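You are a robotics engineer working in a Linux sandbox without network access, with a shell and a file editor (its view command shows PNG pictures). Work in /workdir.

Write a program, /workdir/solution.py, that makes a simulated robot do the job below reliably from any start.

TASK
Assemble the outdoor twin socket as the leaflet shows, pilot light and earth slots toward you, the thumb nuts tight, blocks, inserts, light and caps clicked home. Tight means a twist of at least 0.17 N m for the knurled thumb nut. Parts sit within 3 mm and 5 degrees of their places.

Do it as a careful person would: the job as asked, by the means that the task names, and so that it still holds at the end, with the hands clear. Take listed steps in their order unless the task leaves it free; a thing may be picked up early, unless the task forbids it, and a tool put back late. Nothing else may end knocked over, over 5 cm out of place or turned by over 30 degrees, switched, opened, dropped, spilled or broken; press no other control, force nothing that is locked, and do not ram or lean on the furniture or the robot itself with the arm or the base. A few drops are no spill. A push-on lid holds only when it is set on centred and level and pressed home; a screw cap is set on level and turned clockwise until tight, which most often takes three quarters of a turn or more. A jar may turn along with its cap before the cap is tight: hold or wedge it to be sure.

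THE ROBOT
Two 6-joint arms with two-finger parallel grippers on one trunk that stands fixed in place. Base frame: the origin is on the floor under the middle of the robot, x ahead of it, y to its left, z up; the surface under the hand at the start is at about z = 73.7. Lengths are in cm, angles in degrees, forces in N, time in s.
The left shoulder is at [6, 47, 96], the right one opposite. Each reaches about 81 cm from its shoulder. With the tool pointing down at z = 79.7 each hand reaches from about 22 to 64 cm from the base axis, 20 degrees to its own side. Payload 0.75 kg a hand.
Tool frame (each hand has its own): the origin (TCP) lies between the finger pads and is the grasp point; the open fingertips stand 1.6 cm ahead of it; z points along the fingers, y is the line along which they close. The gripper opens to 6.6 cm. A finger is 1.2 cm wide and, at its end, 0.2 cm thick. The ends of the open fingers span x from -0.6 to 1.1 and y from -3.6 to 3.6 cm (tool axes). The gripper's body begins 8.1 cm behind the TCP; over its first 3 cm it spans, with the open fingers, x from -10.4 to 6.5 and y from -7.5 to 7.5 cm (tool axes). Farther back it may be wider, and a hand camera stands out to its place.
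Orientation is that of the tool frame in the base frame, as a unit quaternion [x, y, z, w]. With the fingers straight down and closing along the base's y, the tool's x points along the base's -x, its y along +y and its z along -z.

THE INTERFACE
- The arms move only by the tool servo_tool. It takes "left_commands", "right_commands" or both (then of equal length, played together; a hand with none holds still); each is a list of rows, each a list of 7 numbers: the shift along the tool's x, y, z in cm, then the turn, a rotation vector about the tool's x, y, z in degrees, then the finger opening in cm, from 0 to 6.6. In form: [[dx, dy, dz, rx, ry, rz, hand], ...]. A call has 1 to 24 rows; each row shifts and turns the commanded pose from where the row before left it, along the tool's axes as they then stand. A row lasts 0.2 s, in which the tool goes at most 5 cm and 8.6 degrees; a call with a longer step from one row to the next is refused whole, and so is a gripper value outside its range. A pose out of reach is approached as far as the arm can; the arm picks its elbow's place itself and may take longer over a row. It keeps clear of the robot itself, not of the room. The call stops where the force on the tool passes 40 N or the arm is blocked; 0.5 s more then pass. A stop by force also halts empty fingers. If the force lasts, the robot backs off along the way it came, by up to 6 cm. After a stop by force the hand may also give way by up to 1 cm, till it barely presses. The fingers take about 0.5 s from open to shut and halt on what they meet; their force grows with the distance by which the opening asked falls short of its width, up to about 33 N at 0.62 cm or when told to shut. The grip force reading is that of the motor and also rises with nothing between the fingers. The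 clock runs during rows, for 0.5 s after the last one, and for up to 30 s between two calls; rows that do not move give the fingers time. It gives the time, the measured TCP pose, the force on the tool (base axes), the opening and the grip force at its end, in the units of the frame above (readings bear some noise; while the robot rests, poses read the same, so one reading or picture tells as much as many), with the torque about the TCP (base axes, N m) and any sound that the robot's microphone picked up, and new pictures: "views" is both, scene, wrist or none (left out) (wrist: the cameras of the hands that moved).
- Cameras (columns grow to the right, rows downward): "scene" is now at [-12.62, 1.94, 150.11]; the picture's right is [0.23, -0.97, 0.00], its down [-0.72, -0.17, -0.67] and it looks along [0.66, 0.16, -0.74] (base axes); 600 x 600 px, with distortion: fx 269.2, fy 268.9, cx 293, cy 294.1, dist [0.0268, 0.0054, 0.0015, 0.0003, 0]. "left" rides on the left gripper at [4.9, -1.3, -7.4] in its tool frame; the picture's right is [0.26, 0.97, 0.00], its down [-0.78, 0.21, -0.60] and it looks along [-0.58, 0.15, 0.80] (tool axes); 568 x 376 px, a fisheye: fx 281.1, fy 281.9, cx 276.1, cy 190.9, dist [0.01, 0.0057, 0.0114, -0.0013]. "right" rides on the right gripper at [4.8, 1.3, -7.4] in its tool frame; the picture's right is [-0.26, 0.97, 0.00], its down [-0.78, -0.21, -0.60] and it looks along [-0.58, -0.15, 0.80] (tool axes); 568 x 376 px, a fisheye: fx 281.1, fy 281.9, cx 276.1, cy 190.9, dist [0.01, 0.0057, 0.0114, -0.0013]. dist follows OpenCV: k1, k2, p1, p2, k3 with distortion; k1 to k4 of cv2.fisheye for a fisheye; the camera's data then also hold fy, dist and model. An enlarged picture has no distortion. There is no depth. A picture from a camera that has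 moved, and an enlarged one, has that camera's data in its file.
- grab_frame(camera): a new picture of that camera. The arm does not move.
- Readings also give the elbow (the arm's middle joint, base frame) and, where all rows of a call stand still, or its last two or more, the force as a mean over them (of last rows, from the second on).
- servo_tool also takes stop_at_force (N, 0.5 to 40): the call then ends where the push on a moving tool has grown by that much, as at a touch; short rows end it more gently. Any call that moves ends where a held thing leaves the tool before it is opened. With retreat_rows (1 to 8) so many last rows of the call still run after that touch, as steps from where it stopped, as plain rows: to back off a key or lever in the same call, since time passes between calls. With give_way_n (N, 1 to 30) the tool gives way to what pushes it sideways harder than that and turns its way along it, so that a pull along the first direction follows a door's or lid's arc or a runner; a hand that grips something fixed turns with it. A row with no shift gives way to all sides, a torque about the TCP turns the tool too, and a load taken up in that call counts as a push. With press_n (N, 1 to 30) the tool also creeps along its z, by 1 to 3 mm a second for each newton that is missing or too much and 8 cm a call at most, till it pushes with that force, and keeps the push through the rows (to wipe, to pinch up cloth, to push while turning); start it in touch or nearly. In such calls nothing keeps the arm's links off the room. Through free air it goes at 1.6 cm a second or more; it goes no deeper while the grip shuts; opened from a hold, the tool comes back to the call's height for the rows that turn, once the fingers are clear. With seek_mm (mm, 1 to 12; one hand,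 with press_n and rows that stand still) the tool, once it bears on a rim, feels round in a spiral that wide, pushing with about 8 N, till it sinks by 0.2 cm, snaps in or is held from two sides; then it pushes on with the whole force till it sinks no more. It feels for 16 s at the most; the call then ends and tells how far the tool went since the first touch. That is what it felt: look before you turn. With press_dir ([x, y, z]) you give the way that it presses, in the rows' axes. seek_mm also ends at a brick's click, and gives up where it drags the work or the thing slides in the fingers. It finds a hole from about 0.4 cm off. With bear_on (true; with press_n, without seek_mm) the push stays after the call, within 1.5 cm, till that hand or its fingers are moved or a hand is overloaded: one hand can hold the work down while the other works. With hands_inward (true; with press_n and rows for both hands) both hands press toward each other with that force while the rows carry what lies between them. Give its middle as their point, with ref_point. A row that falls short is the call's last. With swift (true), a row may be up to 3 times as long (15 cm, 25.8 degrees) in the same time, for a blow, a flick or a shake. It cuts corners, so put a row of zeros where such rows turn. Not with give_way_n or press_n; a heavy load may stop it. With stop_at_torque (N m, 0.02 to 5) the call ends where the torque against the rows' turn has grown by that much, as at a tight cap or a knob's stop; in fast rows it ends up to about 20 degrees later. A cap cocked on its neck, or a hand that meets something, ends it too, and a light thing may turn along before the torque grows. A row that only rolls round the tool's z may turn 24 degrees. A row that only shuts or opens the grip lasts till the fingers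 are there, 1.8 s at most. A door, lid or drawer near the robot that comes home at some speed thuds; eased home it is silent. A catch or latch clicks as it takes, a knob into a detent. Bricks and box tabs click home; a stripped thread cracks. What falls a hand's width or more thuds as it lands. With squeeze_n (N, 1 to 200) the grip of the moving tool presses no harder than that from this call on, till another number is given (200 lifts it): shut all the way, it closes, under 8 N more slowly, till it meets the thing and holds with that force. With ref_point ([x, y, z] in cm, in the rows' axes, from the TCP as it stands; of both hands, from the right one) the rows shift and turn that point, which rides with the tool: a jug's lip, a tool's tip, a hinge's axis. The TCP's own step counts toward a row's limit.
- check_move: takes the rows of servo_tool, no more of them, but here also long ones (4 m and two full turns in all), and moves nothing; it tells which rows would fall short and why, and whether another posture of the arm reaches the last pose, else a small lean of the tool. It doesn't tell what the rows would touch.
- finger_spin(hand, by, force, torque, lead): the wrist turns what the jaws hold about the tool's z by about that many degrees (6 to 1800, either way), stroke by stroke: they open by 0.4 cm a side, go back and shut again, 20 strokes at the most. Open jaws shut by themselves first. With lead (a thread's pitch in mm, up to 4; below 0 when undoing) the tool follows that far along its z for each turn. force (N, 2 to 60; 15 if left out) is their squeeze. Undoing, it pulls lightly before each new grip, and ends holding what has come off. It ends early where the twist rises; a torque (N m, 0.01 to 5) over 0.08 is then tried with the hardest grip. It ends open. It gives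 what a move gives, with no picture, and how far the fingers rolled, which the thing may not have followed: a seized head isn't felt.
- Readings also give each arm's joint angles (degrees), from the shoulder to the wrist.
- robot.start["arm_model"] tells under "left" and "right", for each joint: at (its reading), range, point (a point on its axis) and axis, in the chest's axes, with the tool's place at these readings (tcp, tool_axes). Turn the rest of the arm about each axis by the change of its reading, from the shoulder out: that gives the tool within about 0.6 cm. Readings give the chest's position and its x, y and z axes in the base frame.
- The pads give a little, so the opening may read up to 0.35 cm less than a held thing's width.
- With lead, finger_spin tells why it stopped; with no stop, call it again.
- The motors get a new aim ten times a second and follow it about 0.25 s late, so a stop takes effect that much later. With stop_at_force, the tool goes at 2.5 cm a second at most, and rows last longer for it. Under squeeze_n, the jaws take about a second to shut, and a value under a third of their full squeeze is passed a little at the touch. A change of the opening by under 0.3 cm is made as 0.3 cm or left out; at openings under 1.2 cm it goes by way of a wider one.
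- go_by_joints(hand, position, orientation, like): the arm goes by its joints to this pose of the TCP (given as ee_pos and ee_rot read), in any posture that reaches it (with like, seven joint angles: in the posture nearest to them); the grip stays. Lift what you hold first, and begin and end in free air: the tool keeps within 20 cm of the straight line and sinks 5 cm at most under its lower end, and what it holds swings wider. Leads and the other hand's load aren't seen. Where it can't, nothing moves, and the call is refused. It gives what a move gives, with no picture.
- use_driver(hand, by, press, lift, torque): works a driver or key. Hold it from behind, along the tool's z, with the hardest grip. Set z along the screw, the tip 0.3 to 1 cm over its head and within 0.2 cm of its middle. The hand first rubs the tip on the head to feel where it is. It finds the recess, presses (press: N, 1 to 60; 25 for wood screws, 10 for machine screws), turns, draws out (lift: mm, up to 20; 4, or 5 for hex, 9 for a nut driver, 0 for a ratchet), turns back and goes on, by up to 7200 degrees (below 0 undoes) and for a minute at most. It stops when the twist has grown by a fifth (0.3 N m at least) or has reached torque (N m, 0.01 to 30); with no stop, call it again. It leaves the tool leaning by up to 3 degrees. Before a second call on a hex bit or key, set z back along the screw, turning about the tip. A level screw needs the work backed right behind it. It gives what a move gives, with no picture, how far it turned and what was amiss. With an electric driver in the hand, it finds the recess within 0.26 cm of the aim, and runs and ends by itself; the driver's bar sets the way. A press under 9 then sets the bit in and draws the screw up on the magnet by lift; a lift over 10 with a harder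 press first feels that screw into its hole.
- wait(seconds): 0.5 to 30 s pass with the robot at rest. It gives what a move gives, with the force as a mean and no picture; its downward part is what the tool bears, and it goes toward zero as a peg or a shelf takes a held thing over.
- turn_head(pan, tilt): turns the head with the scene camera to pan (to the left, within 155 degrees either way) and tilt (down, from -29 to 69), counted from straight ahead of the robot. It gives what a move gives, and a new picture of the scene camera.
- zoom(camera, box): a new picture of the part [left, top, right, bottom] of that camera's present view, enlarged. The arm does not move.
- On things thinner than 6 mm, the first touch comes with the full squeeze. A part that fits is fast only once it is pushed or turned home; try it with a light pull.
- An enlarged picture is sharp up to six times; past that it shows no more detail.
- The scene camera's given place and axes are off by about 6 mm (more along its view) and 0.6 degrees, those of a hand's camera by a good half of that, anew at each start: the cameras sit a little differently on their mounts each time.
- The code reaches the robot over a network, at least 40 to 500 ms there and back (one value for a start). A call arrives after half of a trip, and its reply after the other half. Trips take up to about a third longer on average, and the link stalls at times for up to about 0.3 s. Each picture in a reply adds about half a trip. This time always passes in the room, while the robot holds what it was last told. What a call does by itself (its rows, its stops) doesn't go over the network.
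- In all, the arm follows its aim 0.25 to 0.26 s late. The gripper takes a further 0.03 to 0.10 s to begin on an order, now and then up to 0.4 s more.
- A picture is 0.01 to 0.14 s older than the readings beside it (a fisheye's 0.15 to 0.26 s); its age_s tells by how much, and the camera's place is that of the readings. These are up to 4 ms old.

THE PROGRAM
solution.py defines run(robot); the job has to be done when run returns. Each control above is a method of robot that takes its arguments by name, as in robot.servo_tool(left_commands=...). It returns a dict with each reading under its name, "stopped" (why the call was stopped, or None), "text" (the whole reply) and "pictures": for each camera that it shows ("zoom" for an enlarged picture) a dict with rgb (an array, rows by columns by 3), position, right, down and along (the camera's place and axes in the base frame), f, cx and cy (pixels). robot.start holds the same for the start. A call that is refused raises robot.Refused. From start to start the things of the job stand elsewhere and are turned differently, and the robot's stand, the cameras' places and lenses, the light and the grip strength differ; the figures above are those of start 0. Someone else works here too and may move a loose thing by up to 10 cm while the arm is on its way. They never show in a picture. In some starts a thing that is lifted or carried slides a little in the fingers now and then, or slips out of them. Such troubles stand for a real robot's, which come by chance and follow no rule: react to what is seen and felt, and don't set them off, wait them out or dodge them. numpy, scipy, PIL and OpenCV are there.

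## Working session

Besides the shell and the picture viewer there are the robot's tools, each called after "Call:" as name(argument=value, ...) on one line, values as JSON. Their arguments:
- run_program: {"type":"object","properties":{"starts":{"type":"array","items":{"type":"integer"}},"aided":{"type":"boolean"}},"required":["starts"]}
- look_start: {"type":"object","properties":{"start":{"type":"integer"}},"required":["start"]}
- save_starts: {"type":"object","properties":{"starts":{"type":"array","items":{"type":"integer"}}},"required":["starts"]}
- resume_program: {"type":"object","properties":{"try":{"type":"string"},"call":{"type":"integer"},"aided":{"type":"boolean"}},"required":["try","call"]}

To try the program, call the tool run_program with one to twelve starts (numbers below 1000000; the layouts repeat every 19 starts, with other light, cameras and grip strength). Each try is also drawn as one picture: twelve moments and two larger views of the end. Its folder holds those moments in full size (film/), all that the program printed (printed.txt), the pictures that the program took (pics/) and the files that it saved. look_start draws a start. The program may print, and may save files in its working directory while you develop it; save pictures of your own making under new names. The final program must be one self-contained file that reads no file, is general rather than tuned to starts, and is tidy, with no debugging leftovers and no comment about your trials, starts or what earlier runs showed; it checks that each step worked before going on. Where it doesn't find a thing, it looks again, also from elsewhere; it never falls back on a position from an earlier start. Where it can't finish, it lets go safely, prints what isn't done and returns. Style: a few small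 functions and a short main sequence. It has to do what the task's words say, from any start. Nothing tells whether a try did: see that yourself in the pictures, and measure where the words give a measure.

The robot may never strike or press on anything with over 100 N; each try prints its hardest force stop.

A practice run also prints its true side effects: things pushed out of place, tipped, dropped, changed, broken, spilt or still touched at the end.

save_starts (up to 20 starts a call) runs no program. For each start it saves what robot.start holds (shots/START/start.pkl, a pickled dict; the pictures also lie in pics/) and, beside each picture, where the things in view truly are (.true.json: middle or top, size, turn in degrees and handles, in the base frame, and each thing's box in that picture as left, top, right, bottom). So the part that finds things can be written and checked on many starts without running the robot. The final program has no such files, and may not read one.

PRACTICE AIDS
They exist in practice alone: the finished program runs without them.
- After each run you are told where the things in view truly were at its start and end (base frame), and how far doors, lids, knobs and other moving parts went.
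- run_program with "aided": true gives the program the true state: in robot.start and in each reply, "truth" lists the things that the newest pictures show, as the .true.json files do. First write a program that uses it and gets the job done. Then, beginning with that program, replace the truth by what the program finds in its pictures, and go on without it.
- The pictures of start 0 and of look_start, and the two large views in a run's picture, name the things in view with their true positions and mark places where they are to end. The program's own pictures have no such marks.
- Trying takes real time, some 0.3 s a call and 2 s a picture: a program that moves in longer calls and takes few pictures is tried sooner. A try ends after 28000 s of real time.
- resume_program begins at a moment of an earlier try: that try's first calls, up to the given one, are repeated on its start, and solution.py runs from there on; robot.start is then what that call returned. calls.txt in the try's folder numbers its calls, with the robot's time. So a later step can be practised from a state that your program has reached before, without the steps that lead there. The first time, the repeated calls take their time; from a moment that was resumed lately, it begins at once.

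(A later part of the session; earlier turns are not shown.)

Call:
run_program(starts=[219,220,221,222,223], aided=false)

```text
start 219: the program ran to its end; ended at 2310 s after 1280 calls; force stops 0; side effects: none; picture: runs/043_start219/film.png
truly, at the start (base frame, cm): orange gasket middle [45.2, 27.6, 76.4], turned -94.0 degrees; blue socket panel middle [60.1, 26.5, 77.2], turned -94.0 degrees; grey cable grommet middle [44.5, -8.5, 76.5], turned 79.0 degrees; grey cable grommet middle [52.0, -35.8, 75.5], turned 170.0 degrees; red terminal block middle [32.9, -26.4, 75.8], turned 115.0 degrees; blue terminal block middle [38.4, -19.1, 75.8], turned 132.0 degrees; green terminal block middle [34.4, -20.9, 75.8], turned -89.0 degrees; knurled thumb nut middle [40.3, 3.3, 75.6], turned 123.0 degrees; knurled thumb nut middle [62.3, -27.8, 75.6], turned 123.0 degrees; knurled thumb nut middle [51.6, -23.0, 75.6], turned -94.0 degrees; knurled thumb nut middle [51.2, -28.0, 75.6], turned -94.0 degrees; cream socket insert middle [64.6, -2.6, 76.7], turned 143.0 degrees; grey weather cap middle [37.9, -3.3, 76.2], turned -114.0 degrees; cream socket insert middle [63.1, -20.1, 76.7], turned 60.0 degrees; grey weather cap middle [37.4, 11.1, 76.2], turned -176.0 degrees; red pilot light middle [46.5, -31.2, 75.8], turned -98.0 degrees
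truly, at the end (base frame, cm): orange gasket middle [50.6, 3.9, 81.0], turned 89.0 degrees; blue socket panel middle [50.6, 4.0, 82.3], turned -91.0 degrees; grey cable grommet middle [50.5, -4.4, 79.2], turned -91.0 degrees; red terminal block middle [50.6, 8.4, 76.6], turned 89.0 degrees; blue terminal block middle [50.6, 4.0, 76.6], turned -91.0 degrees; green terminal block middle [50.5, -0.4, 76.6], turned 89.0 degrees; knurled thumb nut middle [46.6, 11.6, 82.7], turned -156.0 degrees; knurled thumb nut middle [54.8, 11.5, 82.7], turned -143.0 degrees; knurled thumb nut middle [54.6, -3.7, 82.7], turned 51.0 degrees; knurled thumb nut middle [46.4, -3.6, 82.7], turned -55.0 degrees; cream socket insert middle [50.5, 1.0, 82.6], turned -91.0 degrees; grey weather cap middle [50.5, 1.0, 83.3], turned -110.0 degrees; grey weather cap middle [50.6, 7.0, 83.3], turned -37.0 degrees; red pilot light middle [47.0, 4.0, 82.2], turned 152.0 degrees; white face plate middle [54.8, -67.9, 75.7], turned -94.0 degrees
blue block: clicked
red block: clicked
  Setback: it is not where it was.
green block: clicked
grommet: down and level
grommet: down and level
gasket: down and level
panel: down and level
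nut: tight at 0.33 N m
nut: tight at 0.41 N m
nut: tight at 0.33 N m
nut: tight at 0.36 N m
insert: clicked
insert: clicked
light: clicked
cap: clicked
cap: clicked
The socket is assembled.

start 220: the program ran to its end; ended at 2047 s after 1114 calls; force stops 0; side effects: none; picture: runs/043_start220/film.png
truly, at the start (base frame, cm): orange gasket middle [38.6, 33.7, 76.5], turned -92.0 degrees; blue socket panel middle [53.6, 33.1, 77.2], turned -92.0 degrees; grey cable grommet middle [60.5, 17.9, 76.5], turned -127.0 degrees; grey cable grommet middle [32.3, -5.0, 76.5], turned 73.0 degrees; red terminal block middle [33.1, -13.1, 76.2], turned -92.0 degrees; blue terminal block middle [29.3, -17.5, 75.8], turned -83.0 degrees; green terminal block middle [29.9, -8.6, 75.8], turned 84.0 degrees; knurled thumb nut middle [61.5, -10.8, 74.7], turned 84.0 degrees; knurled thumb nut middle [38.9, -29.1, 74.7], turned 143.0 degrees; knurled thumb nut middle [45.1, -16.0, 75.7], turned 47.0 degrees; knurled thumb nut middle [46.2, -21.7, 75.7], turned -92.0 degrees; cream socket insert middle [62.9, -27.8, 75.7], turned 50.0 degrees; grey weather cap middle [54.7, -22.5, 76.3], turned -92.0 degrees; cream socket insert middle [40.9, -7.6, 76.7], turned -175.0 degrees; grey weather cap middle [33.7, 20.9, 76.3], turned 92.0 degrees; red pilot light middle [40.5, -24.3, 75.8], turned 71.0 degrees
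truly, at the end (base frame, cm): orange gasket middle [47.6, 9.1, 81.1], turned -93.0 degrees; blue socket panel middle [47.5, 9.2, 82.3], turned -93.0 degrees; grey cable grommet middle [48.0, 17.5, 79.2], turned -93.0 degrees; grey cable grommet middle [47.2, 0.8, 79.2], turned -93.0 degrees; red terminal block middle [47.8, 13.6, 76.6], turned -92.0 degrees; blue terminal block middle [47.6, 9.2, 76.6], turned 87.0 degrees; green terminal block middle [47.4, 4.8, 76.6], turned -93.0 degrees; knurled thumb nut middle [43.9, 17.0, 82.8], turned -17.0 degrees; knurled thumb nut middle [43.1, 1.8, 82.8], turned -49.0 degrees; knurled thumb nut middle [51.3, 1.4, 82.8], turned 149.0 degrees; knurled thumb nut middle [52.0, 16.6, 82.8], turned 31.0 degrees; grey weather cap middle [47.7, 12.2, 83.4], turned -153.0 degrees; cream socket insert middle [47.4, 6.2, 82.6], turned -93.0 degrees; grey weather cap middle [47.4, 6.2, 83.4], turned -147.0 degrees; red pilot light middle [43.9, 9.4, 82.3], turned -122.0 degrees; white face plate middle [51.0, -61.4, 75.8], turned -92.0 degrees
  Setback: it is not where it was.
blue block: clicked
red block: clicked
green block: clicked
grommet: down and level
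grommet: down and level
gasket: down and level
panel: down and level
nut: tight at 0.24 N m
nut: tight at 0.26 N m
nut: tight at 0.26 N m
nut: tight at 0.26 N m
insert: clicked
insert: clicked
light: clicked
cap: clicked
cap: clicked
The socket is assembled.

start 221: the program ran to its end; ended at 1969 s after 1048 calls; force stops 0; side effects: none; picture: runs/043_start221/film.png
truly, at the start (base frame, cm): orange gasket middle [36.5, 27.5, 76.9], turned -88.0 degrees; blue socket panel middle [51.4, 28.1, 77.6], turned -88.0 degrees; grey cable grommet middle [62.8, -5.9, 76.5], turned 111.0 degrees; grey cable grommet middle [52.7, -9.7, 76.9], turned -25.0 degrees; red terminal block middle [34.6, -30.3, 76.2], turned 101.0 degrees; blue terminal block middle [31.4, -13.3, 76.2], turned 101.0 degrees; green terminal block middle [34.6, -13.6, 76.6], turned -88.0 degrees; knurled thumb nut middle [59.3, 8.4, 76.1], turned -74.0 degrees; knurled thumb nut middle [43.6, -11.2, 76.1], turned 171.0 degrees; knurled thumb nut middle [46.3, -22.9, 76.1], turned 156.0 degrees; knurled thumb nut middle [44.4, -30.1, 76.1], turned 22.0 degrees; cream socket insert middle [58.1, 1.0, 77.1], turned 56.0 degrees; grey weather cap middle [57.6, -21.4, 76.7], turned 141.0 degrees; cream socket insert middle [64.2, -31.3, 76.1], turned 176.0 degrees; grey weather cap middle [34.4, 9.8, 76.7], turned -137.0 degrees; red pilot light middle [40.1, -22.4, 76.2], turned -112.0 degrees
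truly, at the end (base frame, cm): orange gasket middle [47.4, 3.9, 81.5], turned -88.0 degrees; blue socket panel middle [47.4, 3.9, 82.7], turned -88.0 degrees; grey cable grommet middle [47.7, -4.4, 79.6], turned -88.0 degrees; grey cable grommet middle [47.0, 12.3, 79.6], turned 92.0 degrees; red terminal block middle [47.2, 8.3, 77.0], turned 93.0 degrees; blue terminal block middle [47.4, 3.9, 77.0], turned -88.0 degrees; green terminal block middle [47.6, -0.5, 77.0], turned -88.0 degrees; knurled thumb nut middle [43.0, 11.4, 83.2], turned -155.0 degrees; knurled thumb nut middle [51.8, -3.5, 83.2], turned 117.0 degrees; knurled thumb nut middle [51.2, 11.7, 83.2], turned -125.0 degrees; knurled thumb nut middle [43.6, -3.8, 83.2], turned 169.0 degrees; cream socket insert middle [47.5, 0.9, 83.0], turned -88.0 degrees; grey weather cap middle [47.3, 6.9, 83.8], turned 126.0 degrees; cream socket insert middle [47.3, 6.9, 83.0], turned -88.0 degrees; grey weather cap middle [47.5, 0.9, 83.8], turned 73.0 degrees; red pilot light middle [43.8, 3.7, 82.7], turned -161.0 degrees
blue block: clicked
red block: clicked
  Setback: it is not where it was.
green block: clicked
grommet: down and level
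grommet: down and level
gasket: down and level
panel: down and level
nut: tight at 0.29 N m
nut: tight at 0.28 N m
nut: tight at 0.33 N m
nut: tight at 0.28 N m
insert: clicked
insert: clicked
light: clicked
cap: clicked
cap: clicked
The socket is assembled.

start 222: the program ran to its end; ended at 2079 s after 1024 calls; force stops 0; side effects: none; picture: runs/043_start222/film.png
truly, at the start (base frame, cm): orange gasket middle [38.0, 24.6, 76.8], turned -86.0 degrees; blue socket panel middle [52.9, 25.6, 77.6], turned -86.0 degrees; grey cable grommet middle [49.4, -14.8, 76.9], turned 155.0 degrees; grey cable grommet middle [43.7, -12.9, 76.9], turned 111.0 degrees; red terminal block middle [35.4, -23.5, 76.2], turned -63.0 degrees; blue terminal block middle [37.6, -33.3, 76.2], turned 117.0 degrees; green terminal block middle [37.1, -19.2, 76.2], turned -108.0 degrees; knurled thumb nut middle [52.8, -41.3, 75.0], turned 121.0 degrees; knurled thumb nut middle [60.5, 5.1, 76.0], turned -80.0 degrees; knurled thumb nut middle [46.9, -33.6, 76.0], turned 123.0 degrees; knurled thumb nut middle [51.7, -27.9, 76.0], turned -89.0 degrees; cream socket insert middle [62.6, -1.1, 77.1], turned -40.0 degrees; grey weather cap middle [62.8, -28.1, 76.6], turned -86.0 degrees; cream socket insert middle [62.8, -15.3, 77.1], turned -101.0 degrees; grey weather cap middle [37.8, -4.4, 76.6], turned 48.0 degrees; red pilot light middle [44.2, -25.7, 76.2], turned 172.0 degrees
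truly, at the end (base frame, cm): orange gasket middle [46.7, 0.2, 81.4], turned 91.0 degrees; blue socket panel middle [46.7, 0.2, 82.7], turned -89.0 degrees; grey cable grommet middle [46.8, -8.2, 79.6], turned 90.0 degrees; grey cable grommet middle [46.6, 8.5, 79.6], turned 90.0 degrees; red terminal block middle [46.7, 4.6, 77.0], turned 90.0 degrees; blue terminal block middle [46.7, 0.2, 77.0], turned 90.0 degrees; green terminal block middle [46.7, -4.2, 77.0], turned -89.0 degrees; knurled thumb nut middle [42.7, -7.4, 83.1], turned -77.0 degrees; knurled thumb nut middle [42.5, 7.8, 83.1], turned -165.0 degrees; knurled thumb nut middle [50.7, 7.9, 83.1], turned 107.0 degrees; knurled thumb nut middle [50.9, -7.3, 83.1], turned -51.0 degrees; cream socket insert middle [46.7, -2.8, 83.0], turned -90.0 degrees; grey weather cap middle [46.7, 3.2, 83.7], turned -44.0 degrees; grey weather cap middle [46.7, -2.8, 83.7], turned -150.0 degrees; red pilot light middle [43.1, 0.1, 82.6], turned -40.0 degrees
blue block: clicked
red block: clicked
green block: clicked
grommet: down and level
grommet: down and level
gasket: down and level
panel: down and level
nut: tight at 0.26 N m
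nut: tight at 0.29 N m
nut: tight at 0.30 N m
nut: tight at 0.33 N m
insert: clicked
insert: clicked
light: clicked
cap: clicked
cap: clicked
The socket is assembled.

start 223: the program ran to its end; ended at 2193 s after 1086 calls; force stops 0; side effects: none; picture: runs/043_start223/film.png
truly, at the start (base frame, cm): orange gasket middle [39.2, 27.0, 75.7], turned -89.0 degrees; blue socket panel middle [54.2, 27.3, 76.4], turned -89.0 degrees; grey cable grommet middle [31.9, -10.2, 75.7], turned 131.0 degrees; grey cable grommet middle [62.8, -17.5, 75.7], turned 146.0 degrees; red terminal block middle [37.2, -18.2, 75.0], turned 55.0 degrees; blue terminal block middle [32.1, -19.3, 75.0], turned 159.0 degrees; green terminal block middle [31.9, -30.9, 75.0], turned 134.0 degrees; knurled thumb nut middle [62.7, -29.0, 74.9], turned -94.0 degrees; knurled thumb nut middle [34.3, -1.7, 74.9], turned -147.0 degrees; knurled thumb nut middle [48.3, -25.6, 74.9], turned 164.0 degrees; knurled thumb nut middle [44.3, -23.3, 74.9], turned 106.0 degrees; cream socket insert middle [41.5, -36.0, 74.9], turned 163.0 degrees; grey weather cap middle [56.3, -21.3, 75.5], turned 157.0 degrees; cream socket insert middle [59.1, -5.8, 75.9], turned 156.0 degrees; grey weather cap middle [62.2, 7.4, 75.5], turned -162.0 degrees; red pilot light middle [42.8, -29.6, 75.0], turned -29.0 degrees
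truly, at the end (base frame, cm): orange gasket middle [49.7, 3.2, 80.3], turned 91.0 degrees; blue socket panel middle [49.7, 3.2, 81.5], turned -89.0 degrees; grey cable grommet middle [49.6, 11.5, 78.4], turned 91.0 degrees; grey cable grommet middle [49.8, -5.2, 78.4], turned 91.0 degrees; red terminal block middle [49.6, 7.6, 75.8], turned 91.0 degrees; blue terminal block middle [49.7, 3.2, 75.8], turned 90.0 degrees; green terminal block middle [49.7, -1.2, 75.8], turned 90.0 degrees; knurled thumb nut middle [45.7, -4.4, 82.0], turned 1.0 degrees; knurled thumb nut middle [45.5, 10.8, 82.0], turned -141.0 degrees; knurled thumb nut middle [53.7, 10.9, 82.0], turned -101.0 degrees; knurled thumb nut middle [53.9, -4.3, 82.0], turned -76.0 degrees; cream socket insert middle [49.7, 6.2, 81.8], turned -89.0 degrees; grey weather cap middle [49.7, 6.2, 82.6], turned -81.0 degrees; cream socket insert middle [49.7, 0.2, 81.8], turned -88.0 degrees; grey weather cap middle [49.7, 0.2, 82.6], turned 151.0 degrees; red pilot light middle [46.1, 3.1, 81.5], turned -177.0 degrees
blue block: clicked
red block: clicked
green block: clicked
grommet: down and level
grommet: down and level
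gasket: down and level
panel: down and level
nut: tight at 0.31 N m
nut: tight at 0.28 N m
nut: tight at 0.25 N m
nut: tight at 0.27 N m
  Setback: stopped in row 9 (right hand): the held thing left the tool; the commanded pose is now the measured one.
insert: clicked
insert: clicked
light: clicked
cap: clicked
cap: clicked
The socket is assembled.
```

```bash
cd /workdir && md5sum solution.py && ls runs | tail -12
```

```text
1c29a26e28835c24fcbc6c76fc731070  solution.py
039_start215
039_start216
039_start217
039_start218
040_start215
041_start215
042_start213
043_start219
043_start220
043_start221
043_start222
043_start223
```

Call:
run_program(starts=[224,225,226,227,228])

```text
start 224: the program ran to its end; ended at 1803 s after 981 calls; force stops 0; side effects: none; picture: runs/044_start224/film.png
truly, at the start (base frame, cm): orange gasket middle [42.3, 25.1, 77.4], turned -97.0 degrees; blue socket panel middle [57.2, 23.3, 78.2], turned -97.0 degrees; grey cable grommet middle [41.5, -20.7, 77.5], turned -61.0 degrees; grey cable grommet middle [62.5, -18.9, 76.5], turned -161.0 degrees; red terminal block middle [28.0, -30.7, 76.8], turned 50.0 degrees; blue terminal block middle [32.3, -21.2, 76.8], turned -147.0 degrees; green terminal block middle [29.1, -15.7, 76.8], turned 39.0 degrees; knurled thumb nut middle [29.9, -9.9, 76.6], turned 139.0 degrees; knurled thumb nut middle [36.2, -33.2, 76.6], turned 124.0 degrees; knurled thumb nut middle [45.7, -30.7, 76.6], turned -97.0 degrees; cream socket insert middle [41.7, -37.4, 77.1], turned -115.0 degrees; grey weather cap middle [54.1, -32.2, 77.3], turned -97.0 degrees; cream socket insert middle [54.2, -20.9, 77.7], turned 127.0 degrees; grey weather cap middle [37.8, 2.9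, 77.3], turned 65.0 degrees; red pilot light middle [42.2, -30.5, 76.8], turned 44.0 degrees; blue socket housing middle [49.4, 0.1, 79.8], turned -97.0 degrees
truly, at the end (base frame, cm): orange gasket middle [49.3, 0.1, 82.0], turned 83.0 degrees; blue socket panel middle [49.3, 0.2, 83.3], turned -97.0 degrees; grey cable grommet middle [48.4, -8.2, 80.2], turned 83.0 degrees; red terminal block middle [49.9, 4.5, 77.6], turned 83.0 degrees; blue terminal block middle [49.4, 0.1, 77.6], turned 84.0 degrees; green terminal block middle [48.9, -4.2, 77.6], turned 83.0 degrees; knurled thumb nut middle [52.6, -7.9, 83.7], turned -60.0 degrees; knurled thumb nut middle [46.2, 8.2, 83.7], turned -89.0 degrees; knurled thumb nut middle [44.4, -6.9, 83.7], turned -106.0 degrees; knurled thumb nut middle [54.3, 7.2, 83.7], turned -16.0 degrees; cream socket insert middle [49.7, 3.1, 83.6], turned -97.0 degrees; grey weather cap middle [49.7, 3.1, 84.4], turned -157.0 degrees; grey weather cap middle [49.0, -2.8, 84.4], turned 140.0 degrees; red pilot light middle [45.7, 0.6, 83.3], turned -146.0 degrees; white face plate middle [47.5, -70.7, 76.7], turned -97.0 degrees
blue block: clicked
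red block: clicked
green block: clicked
grommet: down and level
grommet: down and level
gasket: down and level
panel: down and level
nut: tight at 0.30 N m
nut: tight at 0.33 N m
nut: tight at 0.33 N m
nut: tight at 0.31 N m
insert: clicked
insert: clicked
light: clicked
cap: clicked
cap: clicked
The socket is assembled.

start 225: the program ran to its end; ended at 1703 s after 926 calls; force stops 0; side effects: none; picture: runs/044_start225/film.png
truly, at the start (base frame, cm): orange gasket middle [33.1, 22.1, 75.5], turned -88.0 degrees; blue socket panel middle [48.1, 22.6, 76.2], turned -88.0 degrees; grey cable grommet middle [39.1, -23.3, 75.6], turned -76.0 degrees; grey cable grommet middle [30.0, -9.2, 75.6], turned 47.0 degrees; red terminal block middle [27.2, -18.2, 74.8], turned -91.0 degrees; blue terminal block middle [30.8, -34.6, 74.8], turned 129.0 degrees; green terminal block middle [27.2, -23.6, 74.8], turned 110.0 degrees; knurled thumb nut middle [42.7, -14.7, 74.7], turned -56.0 degrees; knurled thumb nut middle [56.5, -25.6, 74.7], turned 122.0 degrees; knurled thumb nut middle [36.0, -32.0, 74.7], turned 106.0 degrees; knurled thumb nut middle [43.2, -33.7, 74.7], turned -65.0 degrees; cream socket insert middle [54.0, 0.6, 75.7], turned -85.0 degrees; grey weather cap middle [54.3, -8.9, 75.3], turned 6.0 degrees; cream socket insert middle [35.2, -41.4, 74.7], turned 134.0 degrees; grey weather cap middle [31.9, 5.8, 75.3], turned -15.0 degrees; red pilot light middle [40.8, -27.7, 74.8], turned -86.0 degrees
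truly, at the end (base frame, cm): orange gasket middle [44.0, -1.5, 80.1], turned 92.0 degrees; blue socket panel middle [44.0, -1.5, 81.3], turned -88.0 degrees; grey cable grommet middle [44.3, -9.9, 78.3], turned -87.0 degrees; grey cable grommet middle [43.7, 6.8, 78.3], turned 92.0 degrees; red terminal block middle [43.8, 2.9, 75.6], turned 92.0 degrees; blue terminal block middle [44.0, -1.5, 75.6], turned 92.0 degrees; green terminal block middle [44.1, -5.9, 75.6], turned -87.0 degrees; knurled thumb nut middle [39.6, 5.9, 81.8], turned -20.0 degrees; knurled thumb nut middle [48.3, -9.0, 81.8], turned -65.0 degrees; knurled thumb nut middle [47.8, 6.2, 81.8], turned -126.0 degrees; knurled thumb nut middle [40.2, -9.3, 81.8], turned 92.0 degrees; cream socket insert middle [44.1, -4.5, 81.6], turned -88.0 degrees; grey weather cap middle [44.1, -4.5, 82.4], turned 111.0 degrees; cream socket insert middle [43.9, 1.5, 81.6], turned -88.0 degrees; grey weather cap middle [43.9, 1.5, 82.4], turned 164.0 degrees; red pilot light middle [40.4, -1.6, 81.3], turned -148.0 degrees
blue block: clicked
red block: clicked
green block: clicked
grommet: down and level
grommet: down and level
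gasket: down and level
panel: down and level
nut: tight at 0.29 N m
  Setback: stopped in row 6 (right hand): the held thing left the tool; the commanded pose is now the measured one.
nut: tight at 0.30 N m
nut: tight at 0.33 N m
nut: tight at 0.23 N m
insert: clicked
insert: clicked
light: clicked
cap: clicked
cap: clicked
The socket is assembled.

start 226: the program ran to its end; ended at 2178 s after 1037 calls; force stops 0; side effects: none; picture: runs/044_start226/film.png
truly, at the start (base frame, cm): orange gasket middle [36.6, 24.9, 75.5], turned -87.0 degrees; blue socket panel middle [51.5, 25.7, 76.2], turned -87.0 degrees; grey cable grommet middle [31.5, -11.0, 75.6], turned 42.0 degrees; grey cable grommet middle [55.8, -13.3, 75.6], turned -147.0 degrees; red terminal block middle [33.1, -21.6, 74.8], turned -27.0 degrees; blue terminal block middle [36.5, -31.1, 74.8], turned 59.0 degrees; green terminal block middle [35.3, -16.3, 75.2], turned -87.0 degrees; knurled thumb nut middle [68.2, -22.6, 73.7], turned 90.0 degrees; knurled thumb nut middle [38.8, -37.8, 73.7], turned -79.0 degrees; knurled thumb nut middle [47.4, -31.9, 74.7], turned 41.0 degrees; knurled thumb nut middle [43.9, -23.8, 74.7], turned -103.0 degrees; cream socket insert middle [58.4, 4.6, 75.7], turned -96.0 degrees; grey weather cap middle [63.1, -32.2, 75.0], turned -173.0 degrees; cream socket insert middle [51.0, -38.8, 74.7], turned -49.0 degrees; grey weather cap middle [31.6, -4.9, 75.3], turned 91.0 degrees; red pilot light middle [43.2, -32.0, 74.8], turned 69.0 degrees
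truly, at the end (base frame, cm): orange gasket middle [48.0, 1.6, 80.1], turned 93.0 degrees; blue socket panel middle [48.1, 1.5, 81.3], turned -87.0 degrees; grey cable grommet middle [48.5, -6.8, 78.3], turned -87.0 degrees; red terminal block middle [47.8, 5.9, 75.6], turned 93.0 degrees; blue terminal block middle [48.0, 1.5, 75.6], turned -87.0 degrees; green terminal block middle [48.3, -2.9, 75.6], turned -88.0 degrees; knurled thumb nut middle [52.5, -5.9, 81.8], turned 160.0 degrees; knurled thumb nut middle [44.4, -6.3, 81.8], turned 14.0 degrees; knurled thumb nut middle [51.7, 9.3, 81.8], turned 51.0 degrees; knurled thumb nut middle [43.5, 8.9, 81.8], turned -95.0 degrees; cream socket insert middle [48.3, -1.4, 81.6], turned -88.0 degrees; grey weather cap middle [47.9, 4.5, 82.4], turned -66.0 degrees; cream socket insert middle [47.9, 4.5, 81.6], turned -87.0 degrees; grey weather cap middle [48.3, -1.4, 82.4], turned -104.0 degrees; red pilot light middle [44.5, 1.3, 81.3], turned 128.0 degrees
blue block: clicked
  Setback: it is not where it was.
red block: clicked
green block: clicked
grommet: down and level
grommet: down and level
gasket: down and level
panel: down and level
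nut: tight at 0.33 N m
nut: tight at 0.31 N m
nut: tight at 0.32 N m
nut: tight at 0.32 N m
insert: clicked
insert: clicked
light: clicked
cap: clicked
cap: clicked
The socket is assembled.

start 227: the program ran to its end; ended at 2528 s after 1339 calls; force stops 0; side effects: none; picture: runs/044_start227/film.png
truly, at the start (base frame, cm): orange gasket middle [46.1, 32.1, 77.1], turned -92.0 degrees; blue socket panel middle [61.1, 31.7, 77.9], turned -92.0 degrees; grey cable grommet middle [67.2, 0.7, 77.2], turned 76.0 degrees; grey cable grommet middle [46.0, -32.2, 76.2], turned 67.0 degrees; red terminal block middle [40.4, -16.7, 76.5], turned -59.0 degrees; blue terminal block middle [41.2, -23.1, 76.5], turned 81.0 degrees; green terminal block middle [36.4, -11.5, 76.5], turned 169.0 degrees; knurled thumb nut middle [36.4, 2.2, 76.3], turned -94.0 degrees; knurled thumb nut middle [66.8, -22.9, 76.3], turned -89.0 degrees; knurled thumb nut middle [53.5, -26.6, 76.3], turned 41.0 degrees; knurled thumb nut middle [54.3, -21.9, 76.3], turned -179.0 degrees; cream socket insert middle [67.7, -13.0, 77.4], turned 167.0 degrees; grey weather cap middle [44.1, -6.4, 77.0], turned -107.0 degrees; cream socket insert middle [60.4, -20.8, 77.4], turned -172.0 degrees; grey weather cap middle [42.6, 12.3, 77.0], turned -75.0 degrees; red pilot light middle [50.6, -16.7, 76.5], turned -11.0 degrees
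truly, at the end (base frame, cm): orange gasket middle [52.3, 8.6, 81.7], turned -88.0 degrees; blue socket panel middle [52.2, 8.6, 83.0], turned -88.0 degrees; grey cable grommet middle [51.9, 16.9, 79.9], turned 92.0 degrees; grey cable grommet middle [52.6, 0.3, 79.9], turned -88.0 degrees; red terminal block middle [52.1, 13.0, 77.3], turned 92.0 degrees; blue terminal block middle [52.2, 8.6, 77.3], turned -88.0 degrees; green terminal block middle [52.4, 4.2, 77.3], turned -88.0 degrees; knurled thumb nut middle [47.8, 16.0, 83.4], turned 66.0 degrees; knurled thumb nut middle [56.0, 16.3, 83.4], turned 69.0 degrees; knurled thumb nut middle [48.4, 0.8, 83.4], turned 10.0 degrees; knurled thumb nut middle [56.6, 1.2, 83.4], turned 157.0 degrees; grey weather cap middle [52.1, 11.6, 84.1], turned 168.0 degrees; grey weather cap middle [52.3, 5.6, 84.1], turned 139.0 degrees; red pilot light middle [48.6, 8.5, 83.0], turned -86.0 degrees
blue block: clicked
red block: clicked
green block: clicked
grommet: down and level
  Setback: it is not in its seat.
grommet: down and level
gasket: down and level
panel: down and level
nut: tight at 0.29 N m
nut: tight at 0.32 N m
nut: tight at 0.30 N m
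nut: tight at 0.31 N m
insert: clicked
insert: clicked
light: clicked
cap: clicked
cap: clicked
The socket is assembled.

start 228: the program ran to its end; ended at 1831 s after 950 calls; force stops 0; side effects: none; picture: runs/044_start228/film.png
truly, at the start (base frame, cm): orange gasket middle [34.6, 40.2, 76.9], turned -87.0 degrees; blue socket panel middle [49.6, 40.9, 77.6], turned -87.0 degrees; grey cable grommet middle [38.6, 28.5, 77.0], turned -88.0 degrees; grey cable grommet middle [62.0, 11.9, 75.0], turned -5.0 degrees; red terminal block middle [34.0, -9.8, 76.2], turned 95.0 degrees; blue terminal block middle [28.6, -3.3, 76.2], turned -28.0 degrees; green terminal block middle [33.0, -0.9, 76.6], turned -87.0 degrees; knurled thumb nut middle [38.9, -19.4, 76.1], turned -117.0 degrees; knurled thumb nut middle [54.4, 16.0, 76.1], turned -72.0 degrees; knurled thumb nut middle [39.0, -10.0, 76.1], turned 167.0 degrees; knurled thumb nut middle [47.1, -14.3, 76.1], turned -87.0 degrees; cream socket insert middle [56.3, 4.2, 77.1], turned -77.0 degrees; grey weather cap middle [47.7, -23.2, 75.7], turned -100.0 degrees; cream socket insert middle [49.4, 3.6, 77.1], turned -73.0 degrees; grey weather cap middle [34.7, 5.9, 76.7], turned 34.0 degrees; red pilot light middle [40.9, -15.1, 76.2], turned -123.0 degrees
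truly, at the end (base frame, cm): orange gasket middle [45.6, 16.7, 81.5], turned -88.0 degrees; blue socket panel middle [45.7, 16.8, 82.7], turned -88.0 degrees; grey cable grommet middle [45.3, 25.0, 79.7], turned 92.0 degrees; grey cable grommet middle [46.0, 8.3, 79.7], turned 92.0 degrees; red terminal block middle [45.5, 21.1, 77.0], turned -87.0 degrees; blue terminal block middle [45.7, 16.7, 77.0], turned -88.0 degrees; green terminal block middle [45.9, 12.3, 77.0], turned 92.0 degrees; knurled thumb nut middle [41.9, 8.9, 83.2], turned 99.0 degrees; knurled thumb nut middle [41.3, 24.1, 83.2], turned 172.0 degrees; knurled thumb nut middle [50.1, 9.3, 83.2], turned -110.0 degrees; knurled thumb nut middle [49.4, 24.5, 83.2], turned 119.0 degrees; cream socket insert middle [45.6, 19.8, 83.0], turned -87.0 degrees; grey weather cap middle [45.6, 19.8, 83.8], turned -145.0 degrees; cream socket insert middle [45.9, 13.8, 83.0], turned -88.0 degrees; grey weather cap middle [45.9, 13.8, 83.8], turned 64.0 degrees; red pilot light middle [42.1, 16.6, 82.7], turned 8.0 degrees
blue block: clicked
red block: clicked
green block: clicked
grommet: down and level
grommet: down and level
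gasket: down and level
panel: down and level
nut: tight at 0.35 N m
nut: tight at 0.34 N m
nut: tight at 0.36 N m
nut: tight at 0.40 N m
insert: clicked
insert: clicked
light: clicked
cap: clicked
cap: clicked
The socket is assembled.
```

```bash
cd /workdir && for d in runs/043_* runs/044_*; do echo $d $(ls $d/pics/*.png | sort -V | tail -2 | xargs -n1 basename) '|' $(ls $d/film | tail -4); done; ls runs/044_start224
cat > dev/endmont.py <<'E'
import glob, re, os
from PIL import Image, ImageDraw
ds = sorted(glob.glob('runs/043_*')+glob.glob('runs/044_*'))
W,H=480,400
M=Image.new('RGB',(W*4,H*3),'black')
for i,d in enumerate(ds):
    fs=sorted(glob.glob(d+'/pics/*.png'),key=lambda f:int(re.match(r'\d+',os.path.basename(f)).group()))
    im=Image.open(fs[-1]).convert('RGB'); im.thumbnail((W,H))
    ImageDraw.Draw(im).text((4,4),d[-3:],fill='yellow')
    M.paste(im,(i%4*W,i//4*H))
M.save('dev/endmont_v3.png')
E
python3 dev/endmont.py
```

```text
runs/043_start219 1331_zoom.png 1340_zoom.png | 08_1355s.png 09_1588s.png 10_1956s.png 11_2310s.png
runs/043_start220 1164_zoom.png 1174_zoom.png | 08_1212s.png 09_1494s.png 10_1746s.png 11_2047s.png
runs/043_start221 1100_zoom.png 1108_zoom.png | 08_1123s.png 09_1387s.png 10_1621s.png 11_1969s.png
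runs/043_start222 1073_zoom.png 1081_zoom.png | 08_1182s.png 09_1456s.png 10_1701s.png 11_2079s.png
runs/043_start223 1137_zoom.png 1147_zoom.png | 08_1241s.png 09_1451s.png 10_1788s.png 11_2193s.png
runs/044_start224 1030_zoom.png 1038_zoom.png | 08_1088s.png 09_1273s.png 10_1569s.png 11_1803s.png
runs/044_start225 975_zoom.png 985_zoom.png | 08_997s.png 09_1230s.png 10_1447s.png 11_1703s.png
runs/044_start226 1090_zoom.png 1097_zoom.png | 08_1294s.png 09_1512s.png 10_1863s.png 11_2178s.png
runs/044_start227 1393_zoom.png 1402_zoom.png | 08_1373s.png 09_1693s.png 10_2083s.png 11_2528s.png
runs/044_start228 1003_zoom.png 1011_zoom.png | 08_1070s.png 09_1326s.png 10_1548s.png 11_1831s.png
calls.txt
film
film.png
pics
printed.txt
solution.py
```

View /workdir/runs/044_start227/film.png

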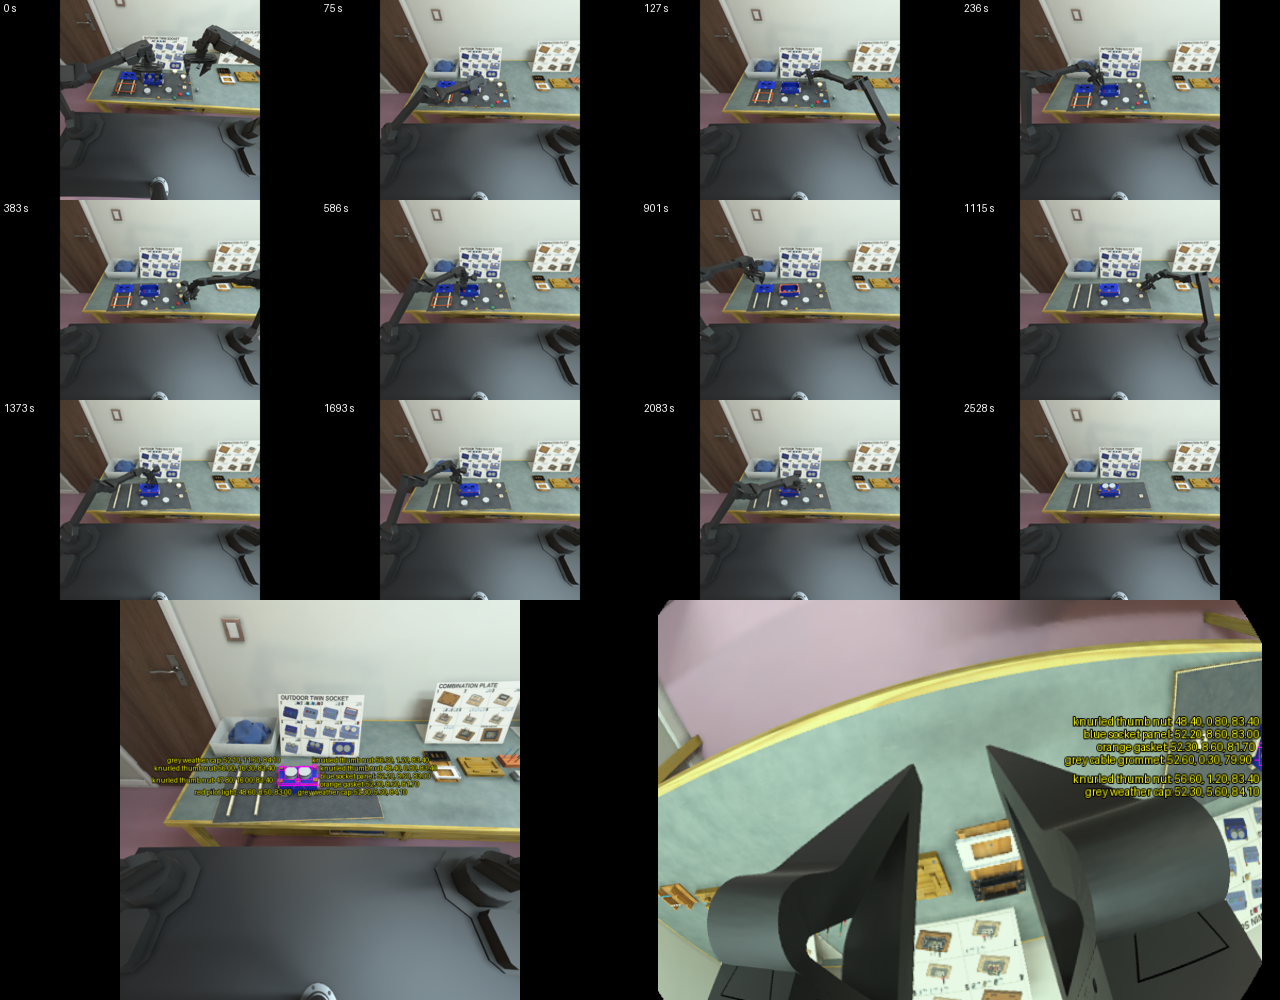

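View /workdir/dev/endmont_v3.png

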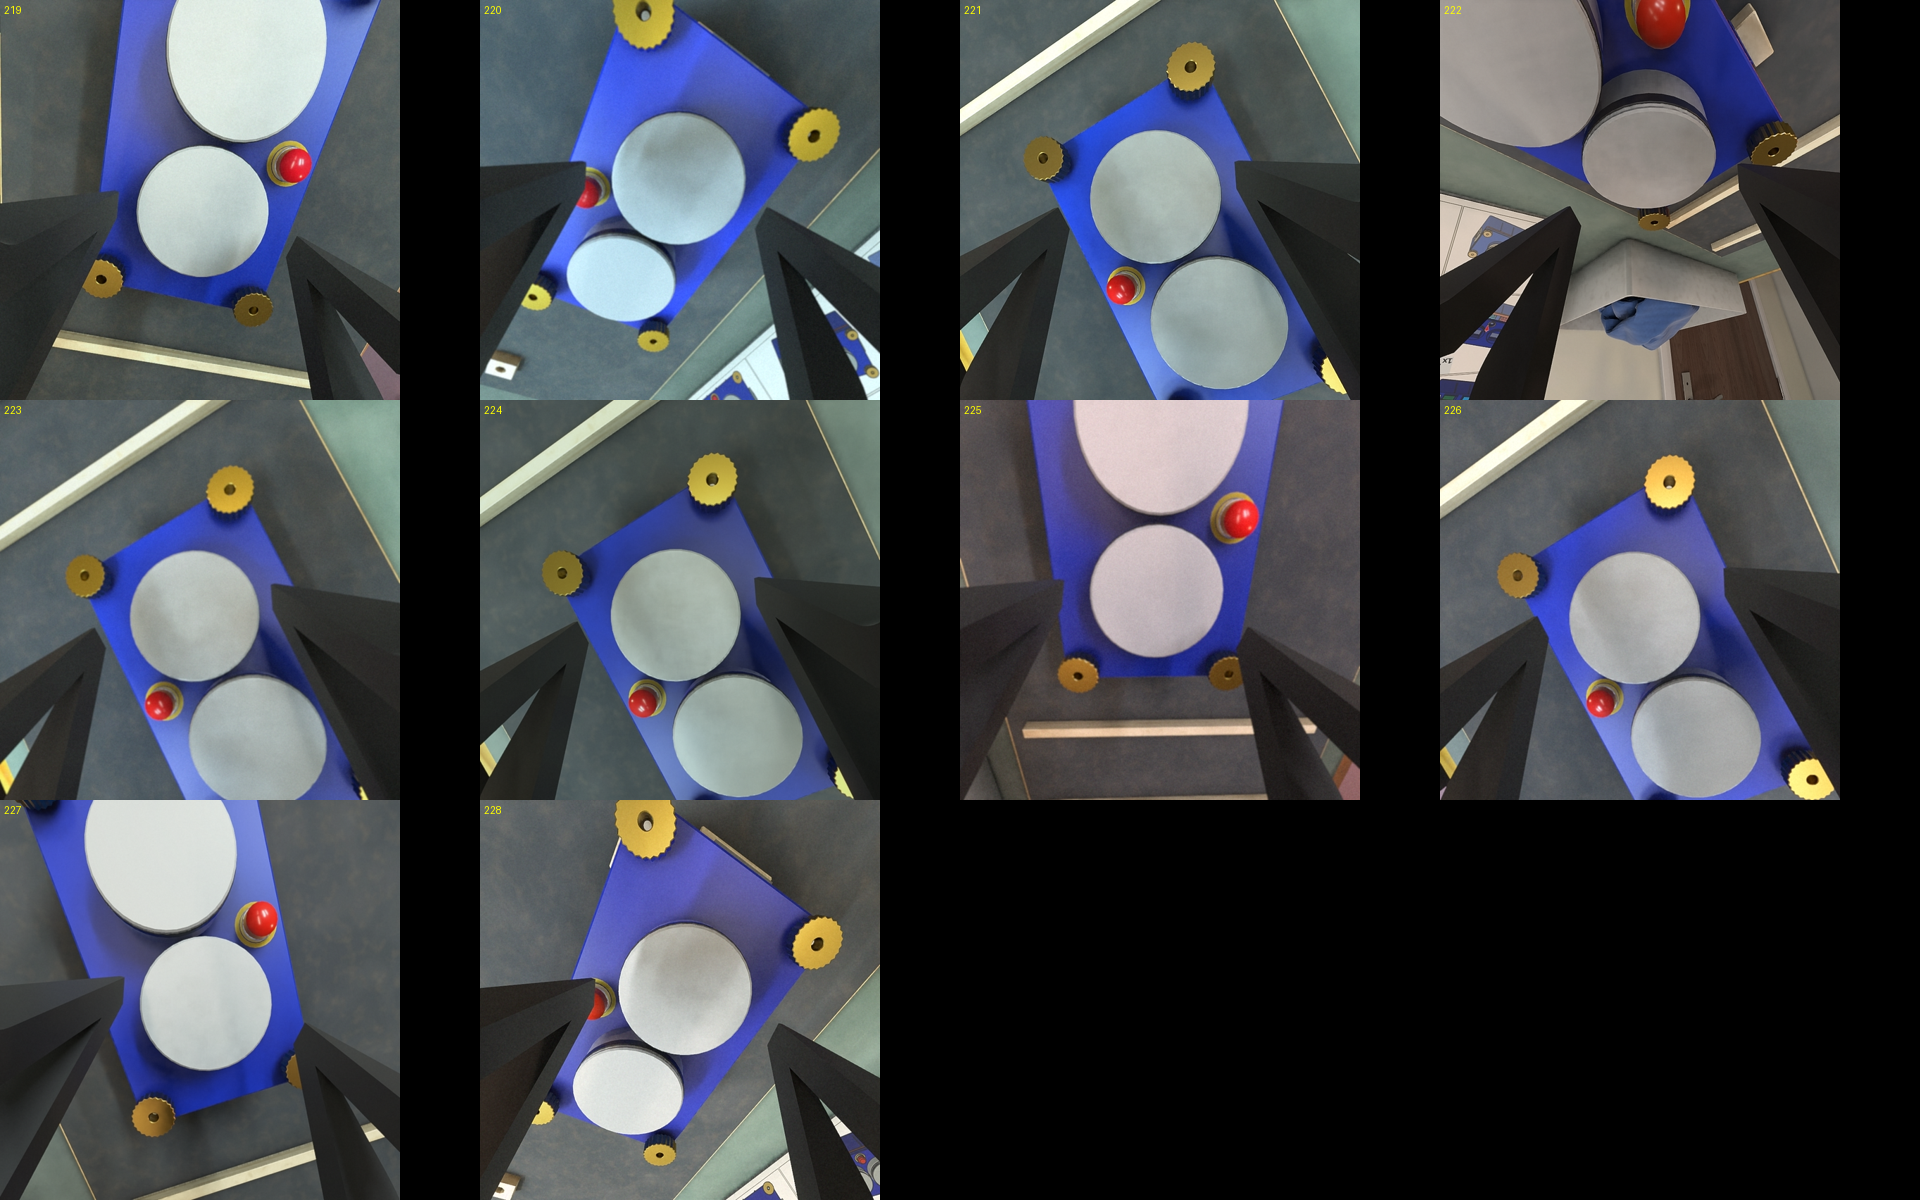

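```bash
cd /workdir && for d in runs/043_* runs/044_*; do echo "== $d"; grep -n -i "setback\|not done\|assembled\|mat" $d/printed.txt; grep -n -i "thud\|crack\|left the tool" $d/calls.txt | cut -c1-220; done; head -5 runs/044_start225/calls.txt | cut -c1-200
```

```text
== runs/043_start219
3:  Setback: it is not where it was.
18:The socket is assembled.
== runs/043_start220
1:  Setback: it is not where it was.
18:The socket is assembled.
== runs/043_start221
3:  Setback: it is not where it was.
18:The socket is assembled.
== runs/043_start222
17:The socket is assembled.
== runs/043_start223
12:  Setback: stopped in row 9 (right hand): the held thing left the tool; the commanded pose is now the measured one.
18:The socket is assembled.
== runs/044_start224
17:The socket is assembled.
== runs/044_start225
9:  Setback: stopped in row 6 (right hand): the held thing left the tool; the commanded pose is now the measured one.
18:The socket is assembled.
== runs/044_start226
2:  Setback: it is not where it was.
18:The socket is assembled.
== runs/044_start227
5:  Setback: it is not in its seat.
18:The socket is assembled.
== runs/044_start228
17:The socket is assembled.
1 5.0 s servo_tool
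2 7.6 s servo_tool
3 8.8 s turn_head
4 9.0 s zoom
5 9.2 s zoom
```

```bash
cd /workdir && cat > dev/sheet.py <<'E'
import glob, re, os, sys
from PIL import Image, ImageDraw
d, t0, t1, out = sys.argv[1], float(sys.argv[2]), float(sys.argv[3]), sys.argv[4]
num=lambda f:int(re.match(r'\d+',os.path.basename(f)).group())
fs=sorted(glob.glob(d+'/pics/*.png'),key=num)
N=num(fs[-1])
fs=[f for f in fs if t0*N<=num(f)<=t1*N]
step=max(1,-(-len(fs)//40)); fs=fs[::step]
W=230
M=Image.new('RGB',(W*8,W*(-(-len(fs)//8))),'black')
for i,f in enumerate(fs):
    im=Image.open(f).convert('RGB'); im.thumbnail((W,W))
    ImageDraw.Draw(im).text((4,4),os.path.basename(f)[:-4],fill='yellow')
    M.paste(im,(i%8*W,i//8*W))
M.save(out); print(len(fs), step)
E
python3 dev/sheet.py runs/044_start227 0.80 0.97 dev/s227.png
python3 dev/sheet.py runs/044_start224 0.25 0.45 dev/s224.png
python3 dev/sheet.py runs/044_start226 0.27 0.47 dev/s226.png
```

```text
22 2
40 1
21 2
```

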